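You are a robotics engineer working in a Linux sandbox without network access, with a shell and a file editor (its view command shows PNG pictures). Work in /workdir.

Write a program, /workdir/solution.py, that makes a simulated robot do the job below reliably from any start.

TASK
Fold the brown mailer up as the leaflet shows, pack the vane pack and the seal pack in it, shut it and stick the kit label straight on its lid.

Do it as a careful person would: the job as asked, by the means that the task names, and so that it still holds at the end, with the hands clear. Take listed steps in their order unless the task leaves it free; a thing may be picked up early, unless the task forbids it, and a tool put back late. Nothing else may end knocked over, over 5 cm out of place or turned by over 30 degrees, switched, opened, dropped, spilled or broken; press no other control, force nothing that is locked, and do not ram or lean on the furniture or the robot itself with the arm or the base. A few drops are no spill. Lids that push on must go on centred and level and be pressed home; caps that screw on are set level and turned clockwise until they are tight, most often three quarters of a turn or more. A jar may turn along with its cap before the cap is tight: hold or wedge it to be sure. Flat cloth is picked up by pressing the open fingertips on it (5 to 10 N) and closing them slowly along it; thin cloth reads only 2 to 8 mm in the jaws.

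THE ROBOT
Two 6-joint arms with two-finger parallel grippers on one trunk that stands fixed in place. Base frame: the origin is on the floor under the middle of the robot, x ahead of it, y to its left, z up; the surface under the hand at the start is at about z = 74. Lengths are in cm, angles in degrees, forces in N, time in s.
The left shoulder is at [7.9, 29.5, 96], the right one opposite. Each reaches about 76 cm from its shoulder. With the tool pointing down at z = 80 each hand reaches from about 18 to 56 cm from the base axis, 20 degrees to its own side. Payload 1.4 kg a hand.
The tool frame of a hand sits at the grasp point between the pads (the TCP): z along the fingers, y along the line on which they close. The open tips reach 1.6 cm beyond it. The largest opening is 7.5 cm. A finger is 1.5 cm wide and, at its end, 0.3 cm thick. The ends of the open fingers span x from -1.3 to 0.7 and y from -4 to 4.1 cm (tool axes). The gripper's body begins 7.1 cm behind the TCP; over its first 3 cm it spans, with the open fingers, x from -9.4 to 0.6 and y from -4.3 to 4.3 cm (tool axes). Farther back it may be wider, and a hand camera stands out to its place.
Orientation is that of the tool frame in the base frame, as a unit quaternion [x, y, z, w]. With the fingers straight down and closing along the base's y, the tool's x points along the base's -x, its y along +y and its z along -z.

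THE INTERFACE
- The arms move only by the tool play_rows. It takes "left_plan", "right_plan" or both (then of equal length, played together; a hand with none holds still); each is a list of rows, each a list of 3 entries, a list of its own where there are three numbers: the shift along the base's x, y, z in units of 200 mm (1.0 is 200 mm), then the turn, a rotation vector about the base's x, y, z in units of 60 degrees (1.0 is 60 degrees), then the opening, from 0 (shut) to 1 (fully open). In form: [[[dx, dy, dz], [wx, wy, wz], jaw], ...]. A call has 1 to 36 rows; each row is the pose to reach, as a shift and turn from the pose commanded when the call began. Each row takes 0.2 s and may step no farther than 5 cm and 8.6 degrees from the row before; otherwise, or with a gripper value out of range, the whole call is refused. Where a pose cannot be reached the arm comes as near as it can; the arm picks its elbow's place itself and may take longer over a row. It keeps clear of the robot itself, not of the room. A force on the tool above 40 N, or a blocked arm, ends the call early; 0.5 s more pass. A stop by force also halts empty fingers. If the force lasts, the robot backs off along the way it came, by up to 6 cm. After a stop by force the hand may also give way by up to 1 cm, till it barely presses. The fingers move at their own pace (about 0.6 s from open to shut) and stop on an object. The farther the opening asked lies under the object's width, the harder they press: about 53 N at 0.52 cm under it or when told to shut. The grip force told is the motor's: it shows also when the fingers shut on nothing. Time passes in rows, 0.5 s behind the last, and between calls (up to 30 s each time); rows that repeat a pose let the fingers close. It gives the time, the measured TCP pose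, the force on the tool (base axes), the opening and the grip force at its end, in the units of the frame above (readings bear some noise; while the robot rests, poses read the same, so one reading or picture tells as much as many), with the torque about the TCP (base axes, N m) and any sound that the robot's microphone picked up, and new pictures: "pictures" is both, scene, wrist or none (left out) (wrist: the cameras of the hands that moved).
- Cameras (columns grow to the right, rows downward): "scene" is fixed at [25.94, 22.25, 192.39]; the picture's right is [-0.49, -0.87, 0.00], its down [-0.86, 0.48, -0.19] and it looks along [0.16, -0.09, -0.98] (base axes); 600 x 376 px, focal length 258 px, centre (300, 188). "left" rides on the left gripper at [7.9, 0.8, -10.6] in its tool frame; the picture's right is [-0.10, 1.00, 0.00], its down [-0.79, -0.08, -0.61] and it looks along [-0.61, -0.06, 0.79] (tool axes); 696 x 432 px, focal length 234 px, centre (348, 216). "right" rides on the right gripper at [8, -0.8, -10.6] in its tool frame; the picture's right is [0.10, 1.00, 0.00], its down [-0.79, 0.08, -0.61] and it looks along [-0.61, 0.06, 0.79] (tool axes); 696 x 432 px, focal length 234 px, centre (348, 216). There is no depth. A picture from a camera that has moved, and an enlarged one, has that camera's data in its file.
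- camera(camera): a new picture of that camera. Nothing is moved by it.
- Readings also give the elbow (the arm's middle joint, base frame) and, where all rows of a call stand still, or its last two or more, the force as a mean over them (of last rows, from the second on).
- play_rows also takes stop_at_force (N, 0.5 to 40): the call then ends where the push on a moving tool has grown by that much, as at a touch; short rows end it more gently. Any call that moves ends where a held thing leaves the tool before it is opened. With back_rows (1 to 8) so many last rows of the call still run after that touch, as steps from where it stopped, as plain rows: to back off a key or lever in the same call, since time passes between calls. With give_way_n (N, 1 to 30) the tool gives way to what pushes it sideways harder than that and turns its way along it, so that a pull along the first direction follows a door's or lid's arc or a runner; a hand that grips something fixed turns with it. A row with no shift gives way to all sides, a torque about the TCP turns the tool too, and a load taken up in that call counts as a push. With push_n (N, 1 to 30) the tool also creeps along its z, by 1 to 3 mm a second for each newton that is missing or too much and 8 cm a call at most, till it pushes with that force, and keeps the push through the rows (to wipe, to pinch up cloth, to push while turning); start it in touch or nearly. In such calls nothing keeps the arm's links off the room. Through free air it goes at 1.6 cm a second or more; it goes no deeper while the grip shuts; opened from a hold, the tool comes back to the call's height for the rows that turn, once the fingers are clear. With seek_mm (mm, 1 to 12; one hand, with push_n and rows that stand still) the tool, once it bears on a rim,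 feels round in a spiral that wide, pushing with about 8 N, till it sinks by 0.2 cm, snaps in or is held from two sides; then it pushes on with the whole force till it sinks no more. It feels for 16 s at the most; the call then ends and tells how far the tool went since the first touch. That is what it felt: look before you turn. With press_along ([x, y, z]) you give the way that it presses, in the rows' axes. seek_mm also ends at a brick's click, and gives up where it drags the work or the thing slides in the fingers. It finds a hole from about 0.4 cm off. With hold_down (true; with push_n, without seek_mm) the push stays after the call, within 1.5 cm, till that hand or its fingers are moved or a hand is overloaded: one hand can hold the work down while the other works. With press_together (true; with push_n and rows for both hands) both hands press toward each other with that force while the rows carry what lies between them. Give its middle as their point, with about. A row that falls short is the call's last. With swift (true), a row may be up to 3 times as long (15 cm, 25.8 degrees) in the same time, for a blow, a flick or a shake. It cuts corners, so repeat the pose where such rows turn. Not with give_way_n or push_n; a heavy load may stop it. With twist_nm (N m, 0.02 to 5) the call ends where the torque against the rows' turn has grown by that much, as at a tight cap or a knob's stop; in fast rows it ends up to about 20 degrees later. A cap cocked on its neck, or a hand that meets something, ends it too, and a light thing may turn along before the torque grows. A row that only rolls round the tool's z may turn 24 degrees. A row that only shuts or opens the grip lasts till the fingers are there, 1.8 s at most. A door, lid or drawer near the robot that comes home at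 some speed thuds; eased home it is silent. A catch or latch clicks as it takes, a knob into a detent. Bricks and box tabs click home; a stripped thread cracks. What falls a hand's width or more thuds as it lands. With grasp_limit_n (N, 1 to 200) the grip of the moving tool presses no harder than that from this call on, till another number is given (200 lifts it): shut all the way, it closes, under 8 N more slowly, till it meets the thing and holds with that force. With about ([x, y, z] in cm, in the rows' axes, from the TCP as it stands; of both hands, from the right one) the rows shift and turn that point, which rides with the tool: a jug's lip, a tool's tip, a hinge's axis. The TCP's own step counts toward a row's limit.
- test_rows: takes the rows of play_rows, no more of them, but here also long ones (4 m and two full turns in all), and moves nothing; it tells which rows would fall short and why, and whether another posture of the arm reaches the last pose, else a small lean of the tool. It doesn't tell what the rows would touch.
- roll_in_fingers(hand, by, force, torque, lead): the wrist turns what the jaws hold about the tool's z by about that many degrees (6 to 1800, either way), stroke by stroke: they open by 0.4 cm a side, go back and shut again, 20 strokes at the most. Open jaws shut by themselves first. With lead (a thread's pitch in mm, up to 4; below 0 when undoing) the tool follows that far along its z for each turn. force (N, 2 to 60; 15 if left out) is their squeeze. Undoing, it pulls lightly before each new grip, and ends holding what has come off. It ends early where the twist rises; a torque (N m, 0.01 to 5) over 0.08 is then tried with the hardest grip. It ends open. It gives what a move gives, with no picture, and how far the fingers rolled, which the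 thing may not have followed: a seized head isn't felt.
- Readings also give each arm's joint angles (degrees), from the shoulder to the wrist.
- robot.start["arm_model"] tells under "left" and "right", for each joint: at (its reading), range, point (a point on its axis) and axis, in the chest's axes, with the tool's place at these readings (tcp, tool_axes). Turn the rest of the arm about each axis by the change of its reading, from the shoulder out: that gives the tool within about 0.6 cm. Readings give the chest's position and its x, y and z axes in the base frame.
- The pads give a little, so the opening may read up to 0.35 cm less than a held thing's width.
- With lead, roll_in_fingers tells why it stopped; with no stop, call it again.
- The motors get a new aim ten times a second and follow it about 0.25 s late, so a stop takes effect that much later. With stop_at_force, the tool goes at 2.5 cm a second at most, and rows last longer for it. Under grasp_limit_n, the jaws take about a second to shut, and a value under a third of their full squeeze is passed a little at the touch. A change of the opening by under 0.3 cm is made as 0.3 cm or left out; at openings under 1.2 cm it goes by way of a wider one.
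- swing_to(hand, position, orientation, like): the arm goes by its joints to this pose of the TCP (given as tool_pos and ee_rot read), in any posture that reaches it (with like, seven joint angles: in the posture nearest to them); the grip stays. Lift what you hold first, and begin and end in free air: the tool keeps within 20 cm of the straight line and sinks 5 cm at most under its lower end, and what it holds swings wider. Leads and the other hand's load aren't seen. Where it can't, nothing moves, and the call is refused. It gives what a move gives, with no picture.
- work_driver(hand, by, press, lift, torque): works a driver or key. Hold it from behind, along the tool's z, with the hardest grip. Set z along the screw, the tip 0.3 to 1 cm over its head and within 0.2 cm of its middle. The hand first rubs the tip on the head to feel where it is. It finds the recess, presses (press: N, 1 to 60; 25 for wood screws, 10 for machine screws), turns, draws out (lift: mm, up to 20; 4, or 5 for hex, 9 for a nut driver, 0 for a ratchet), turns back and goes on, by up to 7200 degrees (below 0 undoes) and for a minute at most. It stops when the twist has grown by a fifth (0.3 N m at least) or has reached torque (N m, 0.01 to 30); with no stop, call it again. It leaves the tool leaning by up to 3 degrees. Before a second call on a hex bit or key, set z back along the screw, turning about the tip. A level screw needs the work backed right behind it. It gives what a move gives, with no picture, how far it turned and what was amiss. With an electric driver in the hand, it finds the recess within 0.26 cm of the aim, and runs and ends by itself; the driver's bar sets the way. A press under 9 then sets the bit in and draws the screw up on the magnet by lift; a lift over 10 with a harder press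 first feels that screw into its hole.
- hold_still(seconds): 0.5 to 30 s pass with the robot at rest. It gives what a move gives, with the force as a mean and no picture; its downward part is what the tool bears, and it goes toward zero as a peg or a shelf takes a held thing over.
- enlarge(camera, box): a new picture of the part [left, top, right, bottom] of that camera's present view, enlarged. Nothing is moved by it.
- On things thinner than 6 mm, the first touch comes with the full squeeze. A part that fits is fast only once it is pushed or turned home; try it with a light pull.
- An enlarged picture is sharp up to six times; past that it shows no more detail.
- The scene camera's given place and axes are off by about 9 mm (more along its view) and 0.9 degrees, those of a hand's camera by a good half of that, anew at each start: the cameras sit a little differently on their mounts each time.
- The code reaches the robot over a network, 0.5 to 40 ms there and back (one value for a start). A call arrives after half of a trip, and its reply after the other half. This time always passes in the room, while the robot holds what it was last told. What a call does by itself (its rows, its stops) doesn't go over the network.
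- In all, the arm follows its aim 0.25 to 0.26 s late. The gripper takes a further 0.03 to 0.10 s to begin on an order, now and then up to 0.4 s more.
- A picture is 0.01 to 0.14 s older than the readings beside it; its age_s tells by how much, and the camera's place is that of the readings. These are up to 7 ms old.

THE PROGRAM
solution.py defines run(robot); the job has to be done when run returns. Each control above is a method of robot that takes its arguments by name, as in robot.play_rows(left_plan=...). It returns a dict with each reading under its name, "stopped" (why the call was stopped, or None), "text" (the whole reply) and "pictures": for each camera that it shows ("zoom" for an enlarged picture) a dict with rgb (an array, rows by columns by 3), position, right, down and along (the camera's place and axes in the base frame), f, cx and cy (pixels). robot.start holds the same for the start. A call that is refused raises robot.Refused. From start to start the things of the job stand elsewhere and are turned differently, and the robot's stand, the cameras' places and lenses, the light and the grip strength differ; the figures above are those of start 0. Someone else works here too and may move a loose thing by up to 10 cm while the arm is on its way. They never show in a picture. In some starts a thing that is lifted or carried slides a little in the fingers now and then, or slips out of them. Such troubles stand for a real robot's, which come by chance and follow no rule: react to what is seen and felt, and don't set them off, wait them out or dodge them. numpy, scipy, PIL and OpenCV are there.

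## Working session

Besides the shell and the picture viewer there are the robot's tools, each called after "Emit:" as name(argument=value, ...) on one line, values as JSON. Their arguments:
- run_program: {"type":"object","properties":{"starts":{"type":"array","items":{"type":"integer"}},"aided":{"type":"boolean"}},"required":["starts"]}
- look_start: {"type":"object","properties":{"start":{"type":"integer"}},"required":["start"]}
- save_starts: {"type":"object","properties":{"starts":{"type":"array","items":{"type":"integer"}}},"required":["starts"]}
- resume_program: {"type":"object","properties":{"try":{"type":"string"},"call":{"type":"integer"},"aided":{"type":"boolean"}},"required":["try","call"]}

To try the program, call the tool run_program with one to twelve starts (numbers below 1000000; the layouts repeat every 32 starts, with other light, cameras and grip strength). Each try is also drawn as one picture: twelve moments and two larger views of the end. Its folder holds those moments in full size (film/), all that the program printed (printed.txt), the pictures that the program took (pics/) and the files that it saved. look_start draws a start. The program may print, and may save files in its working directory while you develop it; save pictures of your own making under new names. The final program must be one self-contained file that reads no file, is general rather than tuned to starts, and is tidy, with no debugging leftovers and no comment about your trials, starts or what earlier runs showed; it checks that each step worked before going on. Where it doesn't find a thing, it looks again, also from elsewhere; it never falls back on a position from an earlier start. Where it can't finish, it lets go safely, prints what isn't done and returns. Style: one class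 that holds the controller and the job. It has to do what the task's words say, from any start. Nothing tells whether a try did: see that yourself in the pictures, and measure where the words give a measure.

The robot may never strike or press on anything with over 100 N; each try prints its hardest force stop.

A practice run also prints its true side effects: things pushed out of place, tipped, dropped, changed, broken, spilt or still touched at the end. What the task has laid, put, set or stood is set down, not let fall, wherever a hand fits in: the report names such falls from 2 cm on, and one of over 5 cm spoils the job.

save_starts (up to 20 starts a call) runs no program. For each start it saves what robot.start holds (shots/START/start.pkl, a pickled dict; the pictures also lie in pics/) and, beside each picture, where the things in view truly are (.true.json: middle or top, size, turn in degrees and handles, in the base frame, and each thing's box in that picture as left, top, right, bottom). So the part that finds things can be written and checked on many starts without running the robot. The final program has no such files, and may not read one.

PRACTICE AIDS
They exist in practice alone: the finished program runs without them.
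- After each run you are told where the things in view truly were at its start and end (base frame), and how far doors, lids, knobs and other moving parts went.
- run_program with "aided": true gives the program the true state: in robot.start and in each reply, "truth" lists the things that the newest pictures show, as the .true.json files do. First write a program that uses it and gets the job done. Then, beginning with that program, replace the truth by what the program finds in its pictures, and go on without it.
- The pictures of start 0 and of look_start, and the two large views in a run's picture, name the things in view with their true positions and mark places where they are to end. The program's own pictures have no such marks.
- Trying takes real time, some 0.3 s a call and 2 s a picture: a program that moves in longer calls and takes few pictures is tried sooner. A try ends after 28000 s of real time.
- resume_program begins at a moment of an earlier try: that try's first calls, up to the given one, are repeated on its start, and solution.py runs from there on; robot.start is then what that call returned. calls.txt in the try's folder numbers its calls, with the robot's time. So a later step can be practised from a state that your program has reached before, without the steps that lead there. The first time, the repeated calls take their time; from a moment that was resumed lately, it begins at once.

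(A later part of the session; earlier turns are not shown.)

```bash
cd /workdir; wc -l src/*.py; cat src/a_head.py src/b_motion.py
```

```text
   166 src/a_head.py
   303 src/b_motion.py
   306 src/c_vision.py
   123 src/d_things.py
   209 src/e_slide.py
   105 src/f_packs.py
   408 src/g_fold.py
   110 src/h_shut.py
    69 src/harness.py
   163 src/i_label.py
    71 src/j_job.py
     4 src/z_run.py
  2037 total
"""Fold a roll-end mailer, pack two packs in it, shut it and label it, with two soft arms.

Lengths are in cm, angles in degrees and forces in N. Box axes: x along the front wall, y from the
front wall toward the lid, z up, with the origin on the table under the middle of the bottom.
"""
import re
from collections import namedtuple
from contextlib import suppress
from copy import deepcopy
from functools import partial
from itertools import product

import cv2
import numpy as np
from scipy.ndimage import distance_transform_edt, map_coordinates, minimum_filter
from scipy.sparse.csgraph import dijkstra
from scipy.spatial import KDTree
from scipy.spatial.transform import Rotation

TABLE = 74.0
CARD = 0.3
LID_TOP = 6.7
HANDS = ('left', 'right')
SIDE = {'left': 1, 'right': -1}
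OTHER = {'left': 'right', 'right': 'left'}
DOWN = np.diag([-1.0, 1.0, -1.0])
UP = np.array([0.0, 0.0, 1.0])

PACKS = {'seal pack': (7.0, 5.2, 1.7), 'vane pack': (5.8, 4.6, 1.8)}
LABEL = (10.0, 7.6, 7.5)
FEEDER = (12.0, 11.8, 7.5)
ROOM_CORNER, ROOM_SIZE = np.array([0, -70, TABLE]), (90, 145, 40)

# The arm: links from the shoulder outward, joint limits, stiffness (N m / rad) and the lag by friction.
SHOULDER, UPPER_ARM, FOREARM = (2.0, 0, 0), (0, 0, 26.4), (-6.0, 0, 24.5)
WRIST, GRIPPER = (0, 0, 7.39), (4.39, 0, 16.63)
JOINT_LOW = np.array([-140, -86, 24, -86, -86, -116])
JOINT_HIGH = np.array([140, 116, 173, 86, 86, 116])
STIFFNESS = np.array([80.0, 80, 80, 12, 14, 10])
FRICTION = np.array([0.15, 0.33, 0.2, 0.28, 0.19, 0.21])
USUAL_POSTURE = np.array([0.0, 30, 100, 50, 0, 0])
LONGEST_LEAD = 10.5
JAW_SPAN = 7.5
FINGER_END = 1.6

# Balls (x, y, z, radius; tool axes) that enclose a finger and the rest of a hand.
FINGER_BALLS = np.array([(0, 0, 0.8, 0.8), (-1.2, 0, -2, 1.7), (-3, 0, -5, 2.7)])
HAND_BALLS = np.array([(-2.5, 0, -10, 4.3), (-6.5, 0, -10, 4.3), (8, 0, -10.6, 2.5), (3.5, 0, -12, 2),
                       (-4.4, 0, -16.6, 5)])

# A place for a hand: TCP, tool axes, opening (0 to 1) and the force that the fingertip exerts.
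Pose = namedtuple('Pose', 'point axes jaw force')

# A panel of the flat blank: the panel it hangs on, a point of its crease, the direction from the
# crease to its free edge, and its outline.
Panel = namedtuple('Panel', 'parent crease outward outline')


def blank_panels():
    """The panels of the mailer, each after the one that it hangs on."""
    def both(half):
        return half + [(-x, y) for x, y in half[::-1]]

    panels = {
        'bottom': Panel(None, None, None, both([(9.8, -6.15), (9.8, 6.15)])),
        'front': Panel('bottom', (0, -6.15), (0, -1),
                       both([(0.4, -11.6), (1.1, -12.65), (9.5, -12.65), (9.5, -6.15)])),
        'back': Panel('bottom', (0, 6.15), (0, 1), both([(9.5, 6.15), (9.5, 12.65)])),
        'lid': Panel('back', (0, 12.65), (0, 1), both([(8.7, 12.65), (8.7, 24.6)])),
        'flap': Panel('lid', (0, 24.6), (0, 1), both([(8.2, 24.6), (8.2, 28.2), (7.55, 29.75), (6.0, 30.4)])),
    }
    ear = [(9.5, 6.4), (14.85, 6.4), (15.25, 6.85), (15.25, 10.85), (12.7, 12.2), (9.5, 12.4)]
    wing = [(8.7, 12.85), (9.9, 13.25), (11.4, 14.05), (12.8, 15.6), (14.25, 17.85), (14.25, 21.9), (8.7, 23.9)]
    for side, sign in SIDE.items():
        for name, parent, outline in (
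                ('front ear', 'front', [(x, -y) for x, y in ear]),
                ('back ear', 'back', ear),
                ('wing', 'lid', wing),
                ('outer', 'bottom', [(9.8, -6.27), (16.32, -6.27), (16.32, 6.27), (9.8, 6.27)]),
                ('top', side + ' outer', [(16.32, -5.87), (17, -5.87), (17, 5.87), (16.32, 5.87)]),
                ('inner', side + ' top', [(17, -5.85), (23.3, -5.55), (23.3, 5.55), (17, 5.85)])):
            outline = [(-sign * x, y) for x, y in outline]
            panels[f'{side} {name}'] = Panel(parent, (outline[0][0], 0), (-sign, 0), outline)
    return panels


PANELS = blank_panels()

# Points round the lower and the upper face of each panel, equally many for each.
RIMS = np.array([[np.concatenate([np.linspace((*a, z), (*b, z), 6) for a, b in zip(corners, corners[1:] + corners[:1])])
                  for corners in ((panel.outline + panel.outline[-1:] * 4)[:8] for panel in PANELS.values())]
                 for z in (0, CARD)])

# Where a fingertip can take the card along (right half): near a panel's corner the table rubs least.
FLAT_SPOTS = [(7, -3.5), (7, 3.5), (7.8, 10.7), (7, 14.5), (12.4, 9), (14, -4), (14, 4), (7.8, -10.7), (12.4, -9)]

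# How a hand may stand on such a spot: its roll, how far its lean points aside of its shoulder, and that lean.
PRESS_STANCES = [(0, -25, 20), (0, -10, 34), (-35, -10, 34), (0, -60, 25), (-35, 30, 25), (35, 30, 25)]

# The mailer's usual places (x, y, yaw) for the work on its back, on its front and sides, and on its flap.
BACK_PLACE, FRONT_PLACE, FLAP_PLACE = (37, 0, 0), (41, 0, -90), (43, 5, -90)

# For the front (-1) and back (1) ears: some angles, and at each the hand's roll, its lean outward and to the back.
EAR_POSES = {-1: ((0, 90, 150), (0, 0, 0), (50, 52, 54), (0, -3, 0)),
             1: ((-20, 60, 100, 150), (-10, -10, -10, 0), (54, 52, 45, 30), (-12, -25, -35, -45))}


def turn(x=0.0, y=0.0, z=0.0):
    """The rotation matrix of a rotation vector."""
    return cv2.Rodrigues(np.radians([x, y, z], dtype=float))[0]


def turn_of(matrix):
    """The rotation vector of a rotation matrix."""
    return np.degrees(Rotation.from_matrix(matrix).as_rotvec())


def wrap(angle, period=360):
    return (angle + period / 2) % period - period / 2


def heading(vector):
    return np.degrees(np.arctan2(vector[1], vector[0]))


def polar(angle, length=1.0):
    return length * np.array([np.cos(np.radians(angle)), np.sin(np.radians(angle))])


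def tool_axes(roll=0.0, lean=(0, 0)):
    """Fingers down and rolled about the vertical, then the hand's body leant toward (x, y)."""
    return turn(-lean[1], lean[0]) @ turn(z=roll) @ DOWN


class MailerJob:
    """The controller of the two arms, the vision, and the steps of the job."""

    def __init__(self, robot):
        self.robot = robot
        self.readings = robot.start
        chest = np.array(robot.start['chest position'], float)
        self.mount = {hand: chest + (6, 30 * SIDE[hand], 0) for hand in HANDS}
        # What is estimated from pictures: the box's (x, y, yaw), each crease's angle, the scene camera's
        # error, and for each arm its joint offsets, base shift and camera error, and that camera's tilt when parked.
        self.model = {name: np.zeros(1) for name in PANELS} | {hand + ' parked': np.zeros(3) for hand in HANDS}
        self.model.update(box=np.array([40.0, 0, 0]), scene=np.zeros(6), left=np.zeros(15), right=np.zeros(15))
        self.sent = {hand: self.read_pose(hand) for hand in HANDS}
        self.goal = {hand: Pose(*self.sent[hand], self.opening(hand) / JAW_SPAN, np.zeros(3)) for hand in HANDS}
        self.slack = {hand: np.zeros(6) for hand in HANDS}
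        self.sag = {hand: np.zeros(6) for hand in HANDS}
        self.aim = {hand: self.read_posture(hand) for hand in HANDS}
        self.edges = self.edge_samples()
        self.surface = self.surface_samples()
        self.spread = {}
        self.things = {}
        self.backdrop = np.zeros(ROOM_SIZE[:2], bool)
        self.rehearsal = None
        self.clicks = 0
        self.put_back = None
        self.overview = self.last_look = None
        self.adrift = False
        self.undone = 'finding the things'
        self.troubles = (RuntimeError, robot.Refused)
        self.table_tint = 1.0
        self.map_room()

    # ------------------------------------------------------------------ kinematics

    def forward(self, hand, joints):
        """The TCP and tool axes of a posture, and a point and the axis of each joint."""
        swivel = turn(z=joints[0])
        upper, fore, link = (swivel @ turn(y=pitch) for pitch in np.cumsum(joints[1:4]))
        shoulder = self.mount[hand] + swivel @ SHOULDER
        elbow = shoulder + upper @ UPPER_ARM
        wrist = elbow + fore @ FOREARM
        centre = wrist + link @ WRIST
        axes = link @ turn(x=joints[4]) @ turn(z=joints[5])
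        pivots = np.array([self.mount[hand], shoulder, elbow, wrist, centre, centre])
        spindles = np.array([UP, swivel[:, 1], swivel[:, 1], swivel[:, 1], link[:, 0], axes[:, 2]])
        return centre + axes @ GRIPPER, axes, pivots, spindles

    def inverse(self, hand, point, axes):
        """The posture that puts the tool at a pose; the arm is stretched if that is too far."""
        centre = point - axes @ GRIPPER - self.mount[hand]
        swivel = heading(centre)
        local = turn(z=-swivel) @ axes
        pitch = heading((local[2, 2], local[0, 2])) % 360
        swing = -np.degrees(np.arcsin(np.clip(local[1, 2], -1, 1)))
        roll = heading((turn(y=pitch) @ turn(x=swing)).T @ local[:, 0])
        wrist = np.array([centre[2], np.hypot(*centre[:2]) - SHOULDER[0]]) - polar(pitch, WRIST[2])
        upper, fore = np.linalg.norm(UPPER_ARM), np.linalg.norm(FOREARM)
        bend = np.degrees(np.arccos(np.clip((wrist @ wrist - upper ** 2 - fore ** 2) / (2 * upper * fore), -1, 1)))
        shoulder = heading(wrist) - heading(polar(bend, fore) + (upper, 0))
        elbow = bend - heading((FOREARM[2], FOREARM[0]))
        return np.array([swivel, shoulder, elbow, pitch - shoulder - elbow, swing, roll])

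    def base_shift(self, hand):
        """The shift of an arm's base that goes with its estimated joint offsets."""
        offsets, shift = self.model[hand][:6], self.model[hand][6:9]
        return shift + self.forward(hand, USUAL_POSTURE)[0] - self.forward(hand, USUAL_POSTURE + offsets)[0]

    def true_pose(self, hand, joints):
        """Where the tool truly is when the motors read a posture."""
        point, axes = self.forward(hand, joints + self.model[hand][:6])[:2]
        return point + self.base_shift(hand), axes

    def posture(self, hand, pose):
        """The joint aims that put the tool truly at a pose while the fingertip exerts its force."""
        joints = self.inverse(hand, pose.point - self.base_shift(hand), pose.axes)
        point, axes, pivots, spindles = self.forward(hand, joints)
        levers = np.cross(spindles, point + FINGER_END * axes[:, 2] - pivots)
        give = levers @ pose.force / 100 / STIFFNESS
        return joints - self.model[hand][:6] + np.degrees(give) / max(np.linalg.norm(give @ levers) / LONGEST_LEAD, 1)

    def margin(self, hand, pose):
        """How many degrees the nearest joint stays off its limit at a pose; below 0 is out of reach."""
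        joints = self.posture(hand, pose)
        return min((joints - JOINT_LOW).min(), (JOINT_HIGH - joints).min())

    def balls(self, hand, pose):
        """The centres and radii of balls that enclose a hand, its wrist motor and its forearm at a pose."""
        spread = np.array([0, pose.jaw * JAW_SPAN / 2, 0, 0])
        balls = np.vstack([FINGER_BALLS + spread, FINGER_BALLS - spread, HAND_BALLS])
        pivots, spindles = self.forward(hand, self.inverse(hand, pose.point, pose.axes))[2:]
        motor, forearm = pivots[4] - 6.3 * spindles[4], np.linspace(pivots[3], pivots[2], 4)[:3]
        return np.vstack([pose.point + balls[:, :3] @ pose.axes.T, motor, forearm]), np.r_[balls[:, 3], 3.8, [4.5] * 3]

    @staticmethod
    def gap(first, second):
        """The room between two sets of balls."""
        return (np.linalg.norm(first[0][:, None] - second[0], axis=2) - first[1][:, None] - second[1]).min()

    def ease(self, hand, pose):
        """How well a pose can be taken, in cm: the least of its joint margin / 3 and its room to other things."""
        centres, radii = self.balls(hand, pose)
        room = np.minimum(self.room_at(centres), self.room_at(centres + np.clip(pose.force * (0.4, 0.4, 0), -2, 2)))
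        return min(self.margin(hand, pose) / 3, (room - radii).min())

    # ------------------------------------------------------------------ readings and poses

    def read_pose(self, hand):
        return (np.array(self.readings[hand + '_tool_pos'], float),
                Rotation.from_quat(self.readings[hand + '_ee_rot']).as_matrix())

    def read_posture(self, hand):
        return self.inverse(hand, *self.read_pose(hand))

    def opening(self, hand):
        return self.readings[hand + '_grip_width']

    def fingertip(self, hand):
        """The true place of the point midway between the ends of the fingers."""
        point, axes = self.true_pose(hand, self.read_posture(hand))
        return point + FINGER_END * axes[:, 2]

    def box_frame(self):
        x, y, yaw = self.model['box']
        return np.array([x, y, TABLE]), turn(z=yaw)

    def in_box(self, point):
        origin, axes = self.box_frame()
        return (point - origin) @ axes

    @staticmethod
    def pose(tip, axes, jaw=0.0, force=(0, 0, 0), on=(0, 0)):
        """The pose that brings the point `on` (tool x, y) at the fingers' end to `tip`."""
        return Pose(np.asarray(tip, float) - axes @ (*on, FINGER_END), axes, jaw, np.asarray(force, float))

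    @staticmethod
    def tip_of(pose):
        return pose.point + FINGER_END * pose.axes[:, 2]

    def box_pose(self, tip, roll=0.0, lean=(0, 0), jaw=0.0, force=(0, 0, 0), on=(0, 0)):
        """A pose given in the box's axes."""
        origin, axes = self.box_frame()
        return self.pose(origin + axes @ tip, axes @ tool_axes(roll, lean), jaw, axes @ force, on)

    def carried(self, pose, box):
        """The pose that lies as this one does to the box, once the box is at (x, y, yaw)."""
        origin, axes = self.box_frame()
        spin = turn(z=box[2]) @ axes.T
        return Pose((*box[:2], TABLE) + spin @ (pose.point - origin), spin @ pose.axes, pose.jaw, spin @ pose.force)

    @staticmethod
    def shifted(pose, shift):
        """The pose moved by a shift, and exerting no force."""
        return pose._replace(point=pose.point + shift, force=np.zeros(3))

    @staticmethod
    def between(start, end, share):
        """The pose that lies a share of the way from one pose to another."""
        point, _, jaw, force = (first + share * (last - first) for first, last in zip(start, end))
        return Pose(point, turn(*share * turn_of(end.axes @ start.axes.T)) @ start.axes, jaw, force)

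    # ------------------------------------------------------------------ motion

    def move(self, step=3.0, dwell=0, **paths):
        """Lead one or both hands along straight lines through lists of poses, `step` cm a row at most."""
        paths = {hand: [path] if isinstance(path, Pose) else path for hand, path in paths.items()}
        if self.rehearsal is not None:
            self.rehearsal += [(hand, pose) for hand, path in paths.items() for pose in path]
            self.goal.update({hand: path[-1] for hand, path in paths.items()})
            return
        rows = {hand: [self.goal[hand]] for hand in paths}
        for index in range(max(map(len, paths.values()))):
            legs = {hand: (rows[hand][-1], path[min(index, len(path) - 1)]) for hand, path in paths.items()}
            count = max(max(np.linalg.norm(end.point - start.point) / step,
                            np.linalg.norm(turn_of(end.axes @ start.axes.T)) / min(7.0, 3 + 3 * step),
                            np.linalg.norm(end.force - start.force) / (3 + 4 * step),
                            1) for start, end in legs.values())
            for share in np.linspace(0, 1, int(np.ceil(count - 1e-6)) + 1)[1:]:
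                for hand, leg in legs.items():
                    rows[hand].append(self.between(*leg, share))
        self.play({hand: poses[1:] + poses[-1:] * dwell for hand, poses in rows.items()})

    def play(self, rows, **options):
        """Send true poses to the motors, in as many calls as they need."""
        if min(self.margin(hand, poses[-1]) for hand, poses in rows.items()) < -4:
            raise RuntimeError('a pose is out of reach')
        aims = {hand: [self.motor_aim(hand, pose) for pose in poses] for hand, poses in rows.items()}
        while any(aims.values()):
            aims = self.spaced(aims)
            plans = {hand: [[((point - self.sent[hand][0]) / 20).tolist(),
                             (turn_of(axes @ self.sent[hand][1].T) / 60).tolist(), float(np.clip(jaw, 0, 1))]
                            for point, axes, jaw in aims[hand][:36]] for hand in aims}
            count = min(next((index for index, row in enumerate(plan) if np.linalg.norm(row[1]) > 2.7), len(plan))
                        for plan in plans.values())
            self.take(self.robot.play_rows(**{hand + '_plan': plan[:count] for hand, plan in plans.items()}, **options))
            stop, short = self.readings['stopped'], re.search(r'out of reach.*?row (\d+)', self.readings['text'])
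            self.sent.update({hand: aims[hand][int(short[1]) - 1 if short else count - 1][:2] for hand in aims})
            if stop:
                self.sent = {hand: self.read_pose(hand) for hand in HANDS}
            self.adrift |= bool(stop or short)
            if stop and 'left the tool' in stop:
                count = max(int(re.search(r'row (\d+)', stop)[1]) - 1, 0)
            elif stop or short:
                self.goal = {hand: Pose(*self.true_pose(hand, self.read_posture(hand)), pose.jaw, np.zeros(3))
                             for hand, pose in self.goal.items()}
                raise RuntimeError('a move has been ' + ('stopped' if stop else 'out of reach'))
            aims = {hand: aims[hand][count:] for hand in aims}
        self.goal.update({hand: poses[-1] for hand, poses in rows.items()})

    def motor_aim(self, hand, pose):
        """What to command next for a pose: each joint is led by its friction, in the way that it moves."""
        joints = self.posture(hand, pose) + self.sag[hand]
        self.slack[hand] = np.clip(self.slack[hand] + 2 * (joints - self.aim[hand]), -FRICTION, FRICTION)
        self.aim[hand] = joints
        return *self.forward(hand, np.clip(joints + self.slack[hand], JOINT_LOW, JOINT_HIGH))[:2], pose.jaw

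    def trim(self, *hands):
        """In free air, make up for what the joints' readings still lack."""
        if self.rehearsal is not None:
            return
        self.wait(0.5)
        for hand in hands:
            lack = self.posture(hand, self.goal[hand]) - self.read_posture(hand)
            self.sag[hand] = np.clip(self.sag[hand] + lack, -1, 1)
        self.move(dwell=1, **{hand: self.goal[hand] for hand in hands})

    def spaced(self, aims):
        """The same aims, with rows put in wherever one would step too far."""
        rows = {hand: [(*self.sent[hand], self.goal[hand].jaw)] for hand in aims}
        for ends in zip(*aims.values()):
            legs = [(rows[hand][-1], end, turn_of(end[1] @ rows[hand][-1][1].T)) for hand, end in zip(aims, ends)]
            count = 1 + int(max(max(np.linalg.norm(end[0] - start[0]) / 4.8, np.linalg.norm(swing) / 8.3)
                                for start, end, swing in legs))
            for share in np.arange(1, count + 1) / count:
                for hand, (start, end, swing) in zip(aims, legs):
                    rows[hand].append((start[0] + share * (end[0] - start[0]),
                                       turn(*share * swing) @ start[1], end[2]))
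        return {hand: poses[1:] for hand, poses in rows.items()}

    def wait(self, seconds):
        if self.rehearsal is None:
            self.take(self.robot.hold_still(seconds=seconds))

    def take(self, reply):
        """Keep the readings of a reply, and count the clicks that it tells of."""
        self.readings = reply
        self.clicks += sum(line.count('click') for line in reply['text'].splitlines() if line.startswith('heard'))

    def route(self, hand, start, end, other, load=0.0):
        """The cost and the poses of the best way through free air; `other` is the other hand's balls.

        The way runs by the joints between places near its two ends. `load` is the radius of a held thing.
        """
        def retreats(pose):
            shifts = [UP * height for height in (4, 10, 18, 27)] + [-pose.axes[:, 2] * way for way in (6, 14)]
            away = polar(heading(pose.point - card.data[card.data[:, 2].argsort()[-200:]].mean(0)), 8)
            return [self.shifted(pose, shift) for shift in shifts + [(*away, 3)]]

        card = KDTree(self.card_points())
        stops = [self.shifted(start, 0), end, self.home(hand)] + retreats(start) + retreats(end)
        postures = [np.clip(self.posture(hand, stop), JOINT_LOW + 2, JOINT_HIGH - 2) for stop in stops]

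        def leg(first, last):
            count = 1 + int(max(np.linalg.norm(stops[last].point - stops[first].point) / 3.5,
                                np.abs(postures[last] - postures[first]).max() / 12))
            jaw = max(start.jaw, end.jaw) if first and last != 1 else stops[int(first > 0)].jaw
            return [Pose(*self.true_pose(hand, joints), jaw, np.zeros(3))
                    for joints in np.linspace(postures[first], postures[last], count + 1)[1:]]

        def toll(pose):
            centres, radii = self.balls(hand, pose)
            centres, radii = np.vstack([centres, pose.point]), np.r_[radii, load]
            room = np.min([self.room_at(centres), card.query(centres)[0] - 1.5, centres[:, 2] - TABLE + 1.5], 0)
            return 1 + max(3 - min((room - radii).min(), self.gap((centres, radii), other) - 3), 0) ** 3

        costs = np.array([[np.linalg.norm(last.point - first.point) / 4 + 1 for last in stops] for first in stops])
        legs = {}
        while True:
            lengths, before = dijkstra(costs, indices=0, return_predecessors=True)
            way = [1]
            while way[0]:
                way.insert(0, before[way[0]])
            pairs = list(zip(way, way[1:]))
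            if all(pair in legs for pair in pairs):
                path = [start] + [pose for pair in pairs for pose in legs[pair]][:-1]
                return lengths[1], path[1:] + [self.between(path[-1], end, share) for share in (0.55, 0.85, 1)]
            for pair in set(pairs) - set(legs):
                legs[pair] = leg(*pair)
                costs[pair] = 1 + sum(map(toll, legs[pair]))

    def travel(self, load=0.0, **ends):
        """Bring one or both hands to poses in free air, clear of each other and of all things."""
        if self.rehearsal is not None:
            self.move(**ends)
            return
        options = []
        for order in dict.fromkeys((tuple(ends), tuple(ends)[::-1])):
            places, paths, total = dict(self.goal), {}, 0
            for hand in order:
                other = OTHER[hand]
                cost, paths[hand] = self.route(hand, places[hand], ends[hand], self.balls(other, places[other]), load)
                places[hand], total = ends[hand], total + cost
            options.append((total, paths))
        paths = min(options, key=lambda option: option[0])[1]
        self.sag.update({hand: np.zeros(6) for hand in ends})
        ways = {hand: [self.goal[hand]] + paths.get(hand, []) for hand in HANDS}
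        gaps = [self.gap(*(self.balls(hand, ways[hand][:count + 1][-1]) for hand in HANDS))
                for count in range(1 + max(map(len, paths.values())))]
        if min(gaps) >= min(gaps[0], gaps[-1], 6):
            self.move(step=4.5, **paths)
        else:
            for hand, path in paths.items():
                self.move(step=4.5, **{hand: path})

    def home(self, hand):
        """The pose in which a hand is out of the scene camera's view of the work, and sees it from the side."""
        return self.pose((29, 42 * SIDE[hand], TABLE + 21), tool_axes(0, (-18, 27 * SIDE[hand])), self.goal[hand].jaw)

    def park(self, *hands):
        self.travel(**{hand: self.home(hand) for hand in hands or HANDS})

    def withdraw(self, hand, distance):
        """Draw a hand back along its fingers."""
        pose = self.goal[hand]
        self.move(step=2, **{hand: [self.shifted(pose, 0), self.shifted(pose, -distance * pose.axes[:, 2])]})

    def check(self, condition, trouble):
        """Break off the present step unless a condition holds."""
        if not condition and self.rehearsal is None:
            raise RuntimeError(trouble)

    def pinch(self, hand, name):
        """Shut the jaws on a panel."""
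        self.move(dwell=4, **{hand: self.goal[hand]._replace(jaw=0.0)})
        self.note('pinch ' + name, hand, cam=None)
        self.check(0.1 < self.opening(hand) < 1, f'the jaws have missed the {name}')
```

```bash
cd /workdir; cat src/g_fold.py
```

```text
    # ------------------------------------------------------------------ folding

    @staticmethod
    def spring(angle, length):
        """The moment (N cm) with which a crease of some length resists being folded to an angle."""
        return 0.046 * length * min(angle, 0.48 * angle + 5)

    def plane(self, outward, along, camera, aside=0.0):
        """A maker of poses in the upright plane that leads from the box at a heading, `along` to its left.

        The flat of the fingers faces the box, the camera is to the plane's left (1) or right (-1), and
        the hand leans toward the camera by `aside`. The maker takes the place (out, up) of the point of
        the fingers that touches, how far the hand tilts outward, the force (out, up), and how far that
        point lies from the fingers' end.
        """
        origin, axes = self.box_frame()
        out = axes @ (*polar(outward), 0)
        left = np.cross(UP, out)
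        upright = turn(*-camera * aside * out) @ axes @ tool_axes(outward - 90 * camera)

        def at(place, tilt, force=(0, 0), up=0.0, jaw=0.0, face=1):
            tilted = turn(*tilt * left)
            touch = origin + along * left + place[0] * out + place[1] * UP
            tip = touch + tilted @ (face * (0.3 + 0.21 * up) * out - up * UP)
            return self.pose(tip, tilted @ upright, jaw, force[0] * out + force[1] * UP)
        return at

    @staticmethod
    def astride(at, outer, inner, force):
        """The pose in a plane that has the two fingertips at two places."""
        across = np.subtract(outer, inner)
        return at(np.add(outer, inner) / 2, -heading(across), force, jaw=np.linalg.norm(across) / JAW_SPAN, face=0)

    def hold(self, hand, pose):
        """Press the mailer to the table."""
        self.move(step=0.7, **{hand: [self.shifted(pose, 0), pose]})

    def hinge(self, name):
        """A point of a panel's crease and the axis about which it folds, in the base frame."""
        panel = PANELS[name]
        point, axes = self.on_panel(panel.parent, (*panel.crease, CARD / 2))
        return point, axes @ (panel.outward[1], -panel.outward[0], 0)

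    def bear(self, hand, name, bent, angle, seconds):
        """Hold a panel at an angle until its crease has taken a set; `bent` gives the hand's pose for an angle."""
        if self.rehearsal is not None:
            return
        point, axis = self.hinge(name)
        aim = angle
        for pause in (0.5, 0.1 * seconds, 0.2 * seconds, 0.3 * seconds)[:2 + int(seconds) // 10]:
            self.wait(max(pause, 0.5))
            got, wanted = (np.cross(axis, tip - point) for tip in (self.fingertip(hand), self.tip_of(bent(angle))))
            aim = np.clip(aim + heading((got @ wanted, np.cross(got, wanted) @ axis)), angle - 30, angle + 25)
            self.push(hand, [bent(aim)], 0.5)
        self.wait(max(0.4 * seconds, 0.5))

    @staticmethod
    def chain_end(crease, widths, angles):
        """Where (out, up) a row of panels ends when each is bent by an angle against the one before."""
        return (crease, 0) + sum(polar(angle, width) for angle, width in zip(np.cumsum(angles), widths))

    def overrun(self, hand):
        """How far a fingertip has run ahead over the table, as it does when nothing bears its force."""
        if self.rehearsal is not None:
            return 0
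        return (self.fingertip(hand) - self.tip_of(self.goal[hand]))[:2] @ polar(heading(self.goal[hand].force))

    def pry(self, hand, name, along, held):
        """Raise the free edge of the front wall or the flap by friction, so far that it stays off the table.

        The other hand holds the card down `held` cm behind that edge.
        """
        way, other = PANELS[name].outward[1], OTHER[hand]
        crease, edge = way * PANELS[name].crease[1], max(way * y for _, y in PANELS[name].outline)
        length = 2 * max(x for x, _ in PANELS[name].outline)
        at = self.plane(90 * way, along, way, 8)
        hold = self.box_pose((along, way * (edge - held), CARD), 0, (0, -43 * way), force=-18 * UP)

        def bent(angle, press, off=0.0):
            force = polar(angle + 90, self.spring(angle, length) / (edge - crease)) if angle else (0, -2.5)
            return at((crease + off, 0.2) + polar(angle, edge - crease), -5 - 0.15 * angle, force - polar(angle, press))

        ready = at((edge + 1, 2), -5)
        self.approach(**{hand: ready, other: self.shifted(hold, 2 * UP)})
        self.hold(other, hold)
        for _ in range(3):
            if self.catch_edge(hand, at, edge, 12):
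                self.push(hand, [bent(angle, np.interp(angle, (20, 50), (12, 8))) for angle in range(0, 46, 5)], 0.7)
                self.wait(2)
            self.note('pried', hand)
            risen = self.overrun(hand) < 1.9
            if risen:
                self.push(hand, [bent(32, 7), bent(20, 3), bent(16, 0, 1.5), at((edge + 1.5, 3), -5)])
                break
            self.push(hand, [self.shifted(self.goal[hand], 3 * UP), at((edge + 1.5, 4), -5), ready], 1.5)
        self.withdraw(other, 3)
        self.creased(name, 22 * risen)
        self.check(risen, f'the fingertip has slipped off the {name}')

    def fold_pose(self, at, crease, radius, length, angle, tilt):
        """The fingertip on the outer face of a panel that is bent to an angle."""
        return at((crease, CARD / 2) + polar(angle, radius) + polar(angle - 90, CARD / 2), tilt,
                  (polar(angle + 90) - polar(angle, 0.2)) * self.spring(angle, length) / radius)

    def raise_lid(self):
        """Pinch the flap and draw the lid up, taut, so that it is the back wall that bends."""
        at = self.plane(90, 0, 1, 10)
        on_bottom = self.box_pose((0, 3, CARD), 0, (0, -40), force=-18 * UP)

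        def drawn(angle, pull=10, jaw=0.0, beyond=0.0):
            end = self.chain_end(6.15, (6.5, 14.7 + beyond), (angle, 0.2 * angle))
            force = polar(1.15 * angle, pull) + polar(1.15 * angle + 90, self.spring(angle, 19) / 21 * (pull > 0))
            return at(end, min(90 - 1.2 * angle, 60), force, jaw=jaw, face=0)

        self.approach(left=at((33, 2.5), 60, jaw=0.45, face=0), right=self.shifted(on_bottom, 2 * UP))
        self.hold('right', on_bottom)
        self.move(step=1.5, left=[at(place, 60, jaw=0.45, face=0) for place in ((31, 2.4), (27.4, 2.3))])
        self.creased('flap', 0)
        self.pinch('left', 'flap')
        self.move(step=1.5, left=[drawn(angle) for angle in range(10, 71, 10)])
        self.wait(6)
        self.note('70', 'left', 'right')
        self.move(step=1.5, left=[drawn(60, 6), drawn(50, 3), drawn(40, 0)])
        self.move(dwell=2, left=drawn(40, 0, 0.6))
        self.move(left=drawn(40, 0, 0.6, 6), right=self.shifted(on_bottom, 2 * UP))
        self.creased('back', 36)
        self.creased('flap', 12)
        self.note('let go', 'left')

    def raise_back_wall(self):
        """Reach in under the lid and over-fold the back wall."""
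        at = self.plane(90, 0, 1, 10)
        on_bottom = self.box_pose((0, -3.5, CARD), 0, (0, -46), force=-18 * UP)
        self.approach(left=at((30, 5), 66), right=self.shifted(on_bottom, 2 * UP))
        self.hold('right', on_bottom)

        def bent(angle, share=1.0):
            return self.fold_pose(at, 6.15, 4.8, 19 * share, angle, np.clip(140 - angle, 25, 68))

        self.move(step=2, left=[at((28, 3), 68), at((16, 2), 68)])
        self.move(step=1, left=[at((11, 2), 68), bent(45, 0.5)])
        self.note('under', 'left')
        self.move(step=0.8, left=[bent(angle) for angle in range(55, 86, 10)])
        self.move(step=0.8, left=[bent(angle) for angle in range(95, 150, 9)])
        self.bear('left', 'back', bent, 148, 25)
        self.move(step=1.2, left=[bent(angle, (angle - 85) / 80) for angle in range(135, 84, -10)]
                  + [at((12, 6), 50), at((18, 12), 30)])
        self.note('done', 'left')
        self.withdraw('right', 10)
        for name, angle in (('back', 88), ('lid', 0), ('left back ear', -18), ('right back ear', -18)):
            self.creased(name, angle, 5)
        self.creased('flap', 12)

    def raise_front_wall(self):
        """Push the front wall up by its edge, then over-fold it; the fingertip stays well under the edge."""
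        at, leant = self.plane(-90, 3.6, -1, 22), self.plane(-90, 3.8, -1, 33)
        hold, rest = self.box_pose((4.5, 1.7, 0.6), 180, (44, -6), force=-20 * UP), max(self.angle('front'), 20)

        def by_edge(angle):
            tilt, press, up = (np.interp(angle, (25, 41, 70), values)
                               for values in ((12, 12, 20), (6, 5, 0), (1.5, 2, 2.2)))
            force = polar(angle + 90, 0.14 * (angle - rest)) - polar(angle, press)
            return at((6.15, 0) + polar(angle, 6.5), tilt, force, up=up)

        def bent(angle, share=1.0):
            return self.fold_pose(leant, 6.15, np.interp(angle, (100, 135), (4.5, 5)), 19 * share, angle,
                                  np.interp(angle, (75, 120), (22, 35)))

        self.approach(left=at((13.5, 2.6), 12, up=1.5), right=self.shifted(hold, 2 * UP))
        self.hold('right', hold)
        edge = [by_edge(angle) for angle in np.linspace(np.clip(rest - 5, 25, 65), 70, 6)]
        self.push('left', [self.shifted(edge[0], 0)] + edge
                  + [bent(angle, np.interp(angle, (80, 120), (0.7, 1))) for angle in range(80, 141, 10)])
        self.note('front 140', 'left', 'right')
        self.bear('left', 'front', bent, 143, 25)
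        self.push('left', [bent(angle, (angle - 85) / 80) for angle in range(135, 84, -10)]
                  + [at((9, 6), 20), at((9, 10), 10)], 1.2)
        self.note('done', 'left', 'right')
        self.withdraw('right', 10)
        for name, angle in (('front', 87), ('left front ear', -14), ('right front ear', -14)):
            self.creased(name, angle, 5)

    def push(self, hand, poses, step=0.8):
        """Lead one hand through some poses while the other, which holds the mailer down, braces against it."""
        hold = self.goal[OTHER[hand]]
        braced = [hold._replace(force=hold.force * UP - pose.force * (0.65, 0.65, 0)) for pose in poses]
        self.move(step, **{hand: poses, OTHER[hand]: braced})

    def fold_ear(self, hand, end):
        """Swing an ear in and almost against its wall, so that it stays across the bottom."""
        name = f'{hand} {"back" if end > 0 else "front"} ear'

        def bent(angle, share=0.8, **place):
            return self.ear_pose(hand, end, angle, share, **place)

        start = min(self.angle(name), -16)
        self.push(hand, [bent(start - 18, 0, radius=7, height=3), bent(start - 20, 0)]
                  + [bent(angle) for angle in np.linspace(start, 150, 12)], 1.1)
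        self.bear(hand, name, bent, 156, 10)
        self.push(hand, [bent(angle, (angle - 90) / 100) for angle in range(140, 79, -15)] + [bent(60, 0)], 1.5)
        self.note('ear', hand)
        self.creased(name, 90)

    def grip_front(self, hand, other, low=False):
        """Pinch the front wall at a hand's own end and press it down, while the other hand goes to a pose.

        The hand leans over the side wall; if `low`, so far that its wrist stays clear of the bent flap.
        """
        side, (x, z, lean) = -SIDE[hand], (4, 4.7, 48) if low else (5, 4.4, 35)
        grip = self.box_pose((x * side, -6.15, z), 90 + 90 * side, (lean * side, 0), 0.6)
        self.approach(**{hand: self.shifted(grip, -4.5 * grip.axes[:, 2]), OTHER[hand]: other})
        self.trim(hand)
        self.move(step=1.5, **{hand: grip})
        self.pinch(hand, 'front')
        self.move(step=0.5, **{hand: grip._replace(jaw=0.0, force=-14 * UP)})

    def release_front(self, hand):
        self.move(step=0.5, **{hand: self.shifted(self.goal[hand], 0)})
        self.move(dwell=2, **{hand: self.goal[hand]._replace(jaw=0.6)})
        self.withdraw(hand, 5)

    def ear_pose(self, hand, end, angle, share=0.0, radius=4.3, height=1.4):
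        """The fingertip low on the outer face of the front (-1) or back (1) ear on a hand's side."""
        side, (angles, rolls, outward, backward) = -SIDE[hand], EAR_POSES[end]
        along, normal = (np.r_[polar(way), 0] * (side, -end, 1) for way in (angle, angle - 90))
        tip = (9.5 * side, 6.15 * end, height) + radius * along + (0.5 + 0.3 * abs(normal[0])) * normal
        return self.box_pose(tip, 90 + side * np.interp(angle, angles, rolls),
                             (side * np.interp(angle, angles, outward), np.interp(angle, angles, backward)),
                             force=-normal * share * self.spring(angle + 15, 6) / radius)

    def behind(self, hand, x, y, force=0.0):
        """The fingertip low behind the back wall, `x` toward the hand's own end, and pushing forward."""
        side = -SIDE[hand]
        return self.box_pose((side * x, y, 3.5), 90, (side * 61, -1), force=(0, -force, 0))

    def square_back_wall(self, hand):
        """Nudge the back wall upright from behind: short of its set, a creased panel stays wherever it is put."""
        way = [(12.5, 9.8), (7.5, 9.8), (7.5, 8)] + [(7.5, 6.7, 1.5)] * 4 + [(7.5, 9), (12.5, 9.5)]
        self.push(hand, [self.behind(hand, *place) for place in way], 1.3)
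        self.note('squared', hand)
        self.creased('back', 88, 3)

    def curl_side(self, hand):
        """Raise the free edge of a side flap by friction and curl it up, so that it stays off the table."""
        at = self.plane(90 + 90 * SIDE[hand], 0, SIDE[hand], 12)

        def curled(angle):
            outer = 0.3 * angle
            end = self.chain_end(9.8, (6.86, 6.64), (outer, angle - outer))
            return at(end + (0, 0.2), np.interp(angle, (35, 100), (-5, 20)),
                      polar(angle + 90, 0.015 * angle) - polar(angle, np.interp(angle, (10, 40, 90), (8, 6.5, 1.5))),
                      np.interp(angle, (45, 90), (0, 1.5)))

        self.creased(hand + ' top', 0)
        for _ in range(5):
            self.push(hand, [at((24.5, 4), -5), at((24.3, 1.5), -5)], 3)
            if self.catch_edge(hand, at, 23.3, 8):
                self.push(hand, [curled(angle) for angle in range(5, 50, 7)], 0.7)
                self.note('47', hand, cam=hand)
                if self.overrun(hand) < 1:
                    break
            self.push(hand, [self.shifted(self.goal[hand], 2 * UP)])
        else:
            raise RuntimeError(f'the {hand} flap does not rise')
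        self.push(hand, [curled(angle) for angle in range(55, 106, 10)], 1)
        self.wait(1.5)
        self.push(hand, [at((20, 9), 30), at((25, 6), 45), at((23, 2.3), 55)], 2)
        self.note('curled', hand, cam=hand)
        self.creased(hand + ' top', 42)

    def stand_side(self, hand):
        """Over-fold a curled side flap at its upper crease, then pinch it and draw its outer wall off the table.

        So the top strip will spring back less than the inner wall, which drives the tabs down into their slots.
        """
        at = self.plane(90 + 90 * SIDE[hand], 0, SIDE[hand], 25)

        def bent(angle, share=1.0):
            outer = np.interp(angle, (42, 80, 135), (2, 10, 4)) * share
            return at(self.chain_end(9.8, (6.67, 4.2), (outer, angle - outer)) + polar(angle - 90, 0.15),
                      np.interp(angle, (80, 135), (55, 35)),
                      polar(angle + 90, share * np.interp(angle, (42, 80), (0, 0.8)) * self.spring(angle, 11.7) / 4.2))

        def drawn(outer, force=0.0, jaw=0.0, radius=3.2):
            top = 70 - 0.18 * outer
            return at(self.chain_end(9.8, (6.67, radius), (outer, top)), 90 - outer - top, polar(outer + 90, force),
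                      jaw=jaw, face=0)

        self.push(hand, [bent(angle) for angle in range(40, 126, 12)])
        self.wait(4)
        self.note('over', hand, cam=hand)
        self.push(hand, [bent(angle, (angle - 60) / 90) for angle in range(110, 59, -25)] + [at((22, 5), 45)], 1.5)
        self.creased(hand + ' top', 65)
        self.push(hand, [drawn(2, 0, 0.5, radius) for radius in (9, 3.2)], 2)
        self.note('astride', hand, cam=hand)
        self.pinch(hand, hand + ' flap')
        self.push(hand, [drawn(outer, 3.5) for outer in range(15, 56, 10)], 1)
        self.wait(1)
        self.note('drawn', hand, cam=hand)
        self.push(hand, [drawn(40, 1.5), drawn(28)] + [drawn(28, 0, 0.4)] * 3 + [drawn(28, 0, 0.4, 8.5)], 1.5)
        self.push(hand, [at((20, 10), 25), at((21, 4), 55)], 2.5)
        self.note('stood', hand, cam=hand)
        self.creased(hand + ' outer', 30)

    def roll_side(self, hand):
        """Raise a side flap and roll it over the ears between the jaws, till its tabs drop in."""
        at = self.plane(90 + 90 * SIDE[hand], 0, SIDE[hand], 25)

        def raised(angle, share=1.0):
            return self.fold_pose(at, 9.8, 5, 12.5 * share, angle, 55)

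        def astride(outer, inner, force=(0, 0)):
            return self.astride(at, outer, inner, force)

        def rolled(bend):
            inner = self.chain_end(9.8, (6.67, 0.68, 4.4), (90, bend / 2, bend / 2)) + polar(bend, 0.3)
            return astride((9.95, min(5.2, inner[1])), inner, (-4, -3 * np.sin(np.radians(bend))))

        def pinched(width, height=1.4, force=(-1, 0)):
            return astride((9.9, height), (9.9 - width, height), force)

        if self.angle(hand + ' outer') < 18:
            self.stand_side(hand)
        self.push(hand, [at((18, 1.8), 55), at((15.2, 1.7), 55)] + [raised(angle) for angle in range(32, 93, 10)], 1)
        self.note('raised', hand, cam=None)
        self.push(hand, [raised(70, 0.5), raised(50, 0), at((15, 4), 58)] + [astride((17.2, 4), (14.6, 9.4))] * 2, 1.5)
        self.note('open', hand, cam=hand)
        self.push(hand, [astride((12, 5), (9.4, 10.4), (-3, 0))] + [rolled(bend) for bend in range(50, 141, 10)]
                  + [pinched(width, height, (-3, -4)) for width, height in ((4.2, 2), (3.2, 1.3), (2.6, 1.3))])
        self.note('rolled', hand, cam=hand)
        clicks = self.clicks
        self.push(hand, [pinched(1.2)] * 4)
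        self.note('1.2', hand, cam=hand)
        for width in (0.95, 0.8, 1.05, 0.9, 0.65):
            self.push(hand, [pinched(1.6)] * 2 + [pinched(1.6, 2.7)] * 2 + [pinched(width, 2.7)] * 5)
            self.note(f'{width}', hand, cam=hand)
            self.push(hand, [pinched(width, 1.2, (-1, -10))] * 3, 0.4)
            self.note('dragged', hand, cam=hand)
            if self.clicks > clicks + 1:
                break
        self.push(hand, [pinched(1.5)] * 2 + [pinched(2.6, force=(0, 0)), at((9.3, 8.5), 0, jaw=0.35, face=0)], 1.5)
        self.push(hand, [at((9, 9), 50, up=1.5)], 2)
        self.push(hand, [at((8.7, 6.8), 50, (0, -force), up=1.5) for force in (0, 6, 12, 12, 12, 0)]
                  + [at((9, 9.5), 50, up=1.5)])
        self.note('pressed', hand, cam=hand)
        for part, sprung in (('outer', 51), ('top', 58), ('inner', 65)):
            self.creased(f'{hand} {part}', *((89.6, 2) if self.clicks > clicks else (sprung,)))

    def fold_side(self, hand):
        """Curl the side flap on a hand's side up, unless it is, and roll it over the ears."""
        at = self.plane(90 + 90 * SIDE[hand], 0, SIDE[hand], 12)
        flat = self.angle(hand + ' top') + self.angle(hand + ' inner') + self.angle(hand + ' outer') < 30
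        ready = at((24.5, 4), -5) if flat else at((25, 3), 55)
        if self.side_is_locked(OTHER[hand]):
            self.grip_front(OTHER[hand], ready)
        else:
            self.grip_front(OTHER[hand], self.behind(hand, 12.5, 9.8))
            self.square_back_wall(hand)
            self.travel(**{hand: ready})
        if flat:
            self.curl_side(hand)
        self.roll_side(hand)
        self.release_front(OTHER[hand])
        self.creased('front', 89, 3)

    def catch_edge(self, hand, at, edge, force):
        """Slide a fingertip over the table against an edge of the card; return whether the edge stops it.

        The push grows slowly, since a fingertip that jerks over the table hops on to the card.
        """
        self.trim(hand)
        self.push(hand, [at((edge + 0.8 * max(1 - press / 4, 0), 0.2), -5,
                            (-press, -np.interp(press, (4, 12), (2.5, 3.5))))
                         for press in (*np.arange(0, 6, 0.5), *range(6, force + 1))], 0.7)
        self.note('caught', hand, cam=None)
        return self.overrun(hand) < force / 6

    def fold_back(self):
        """Pry the front wall off the table while the card is flat, then stand the back wall up, with the lid on it."""
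        if self.angle('front') < 10:
            self.pry('right', 'front', -2.6, 13.5)
            self.look()
            self.check(self.angle('front') >= 10, 'the front wall has not stayed up')
        if self.angle('back') < 22:
            if self.angle('flap') < 12:
                self.pry('left', 'flap', 0, 15)
            self.raise_lid()
        self.raise_back_wall()

    def turn_in_ears(self, hand):
        """Turn in both ears on a hand's side."""
        self.grip_front(OTHER[hand], self.ear_pose(hand, -1, min(self.angle(hand + ' front ear'), -16) - 18, 0, 7, 3))
        self.fold_ear(hand, -1)
        self.push(hand, [self.box_pose((-17.5 * SIDE[hand], y, 3), 90, (-52 * SIDE[hand], -10)) for y in (0, 9)], 3)
        self.fold_ear(hand, 1)
        self.push(hand, [self.behind(hand, 12.5, 4)], 1.3)
        self.square_back_wall(hand)
        self.push(hand, [self.box_pose((-15 * SIDE[hand], 0, 2), 90, (-52 * SIDE[hand], -3))]
                  + [self.ear_pose(hand, -1, angle) for angle in (45, 70, 100, 100, 60)], 2)
        self.withdraw(hand, 5)
        self.release_front(OTHER[hand])

    def ears_are_in(self, hand):
        return all(72 < self.angle(f'{hand} {end} ear') < 125 for end in ('front', 'back'))

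    def side_is_locked(self, hand):
        return self.angle(hand + ' outer') > 80 and self.angle(hand + ' top') + self.angle(hand + ' inner') > 150
```

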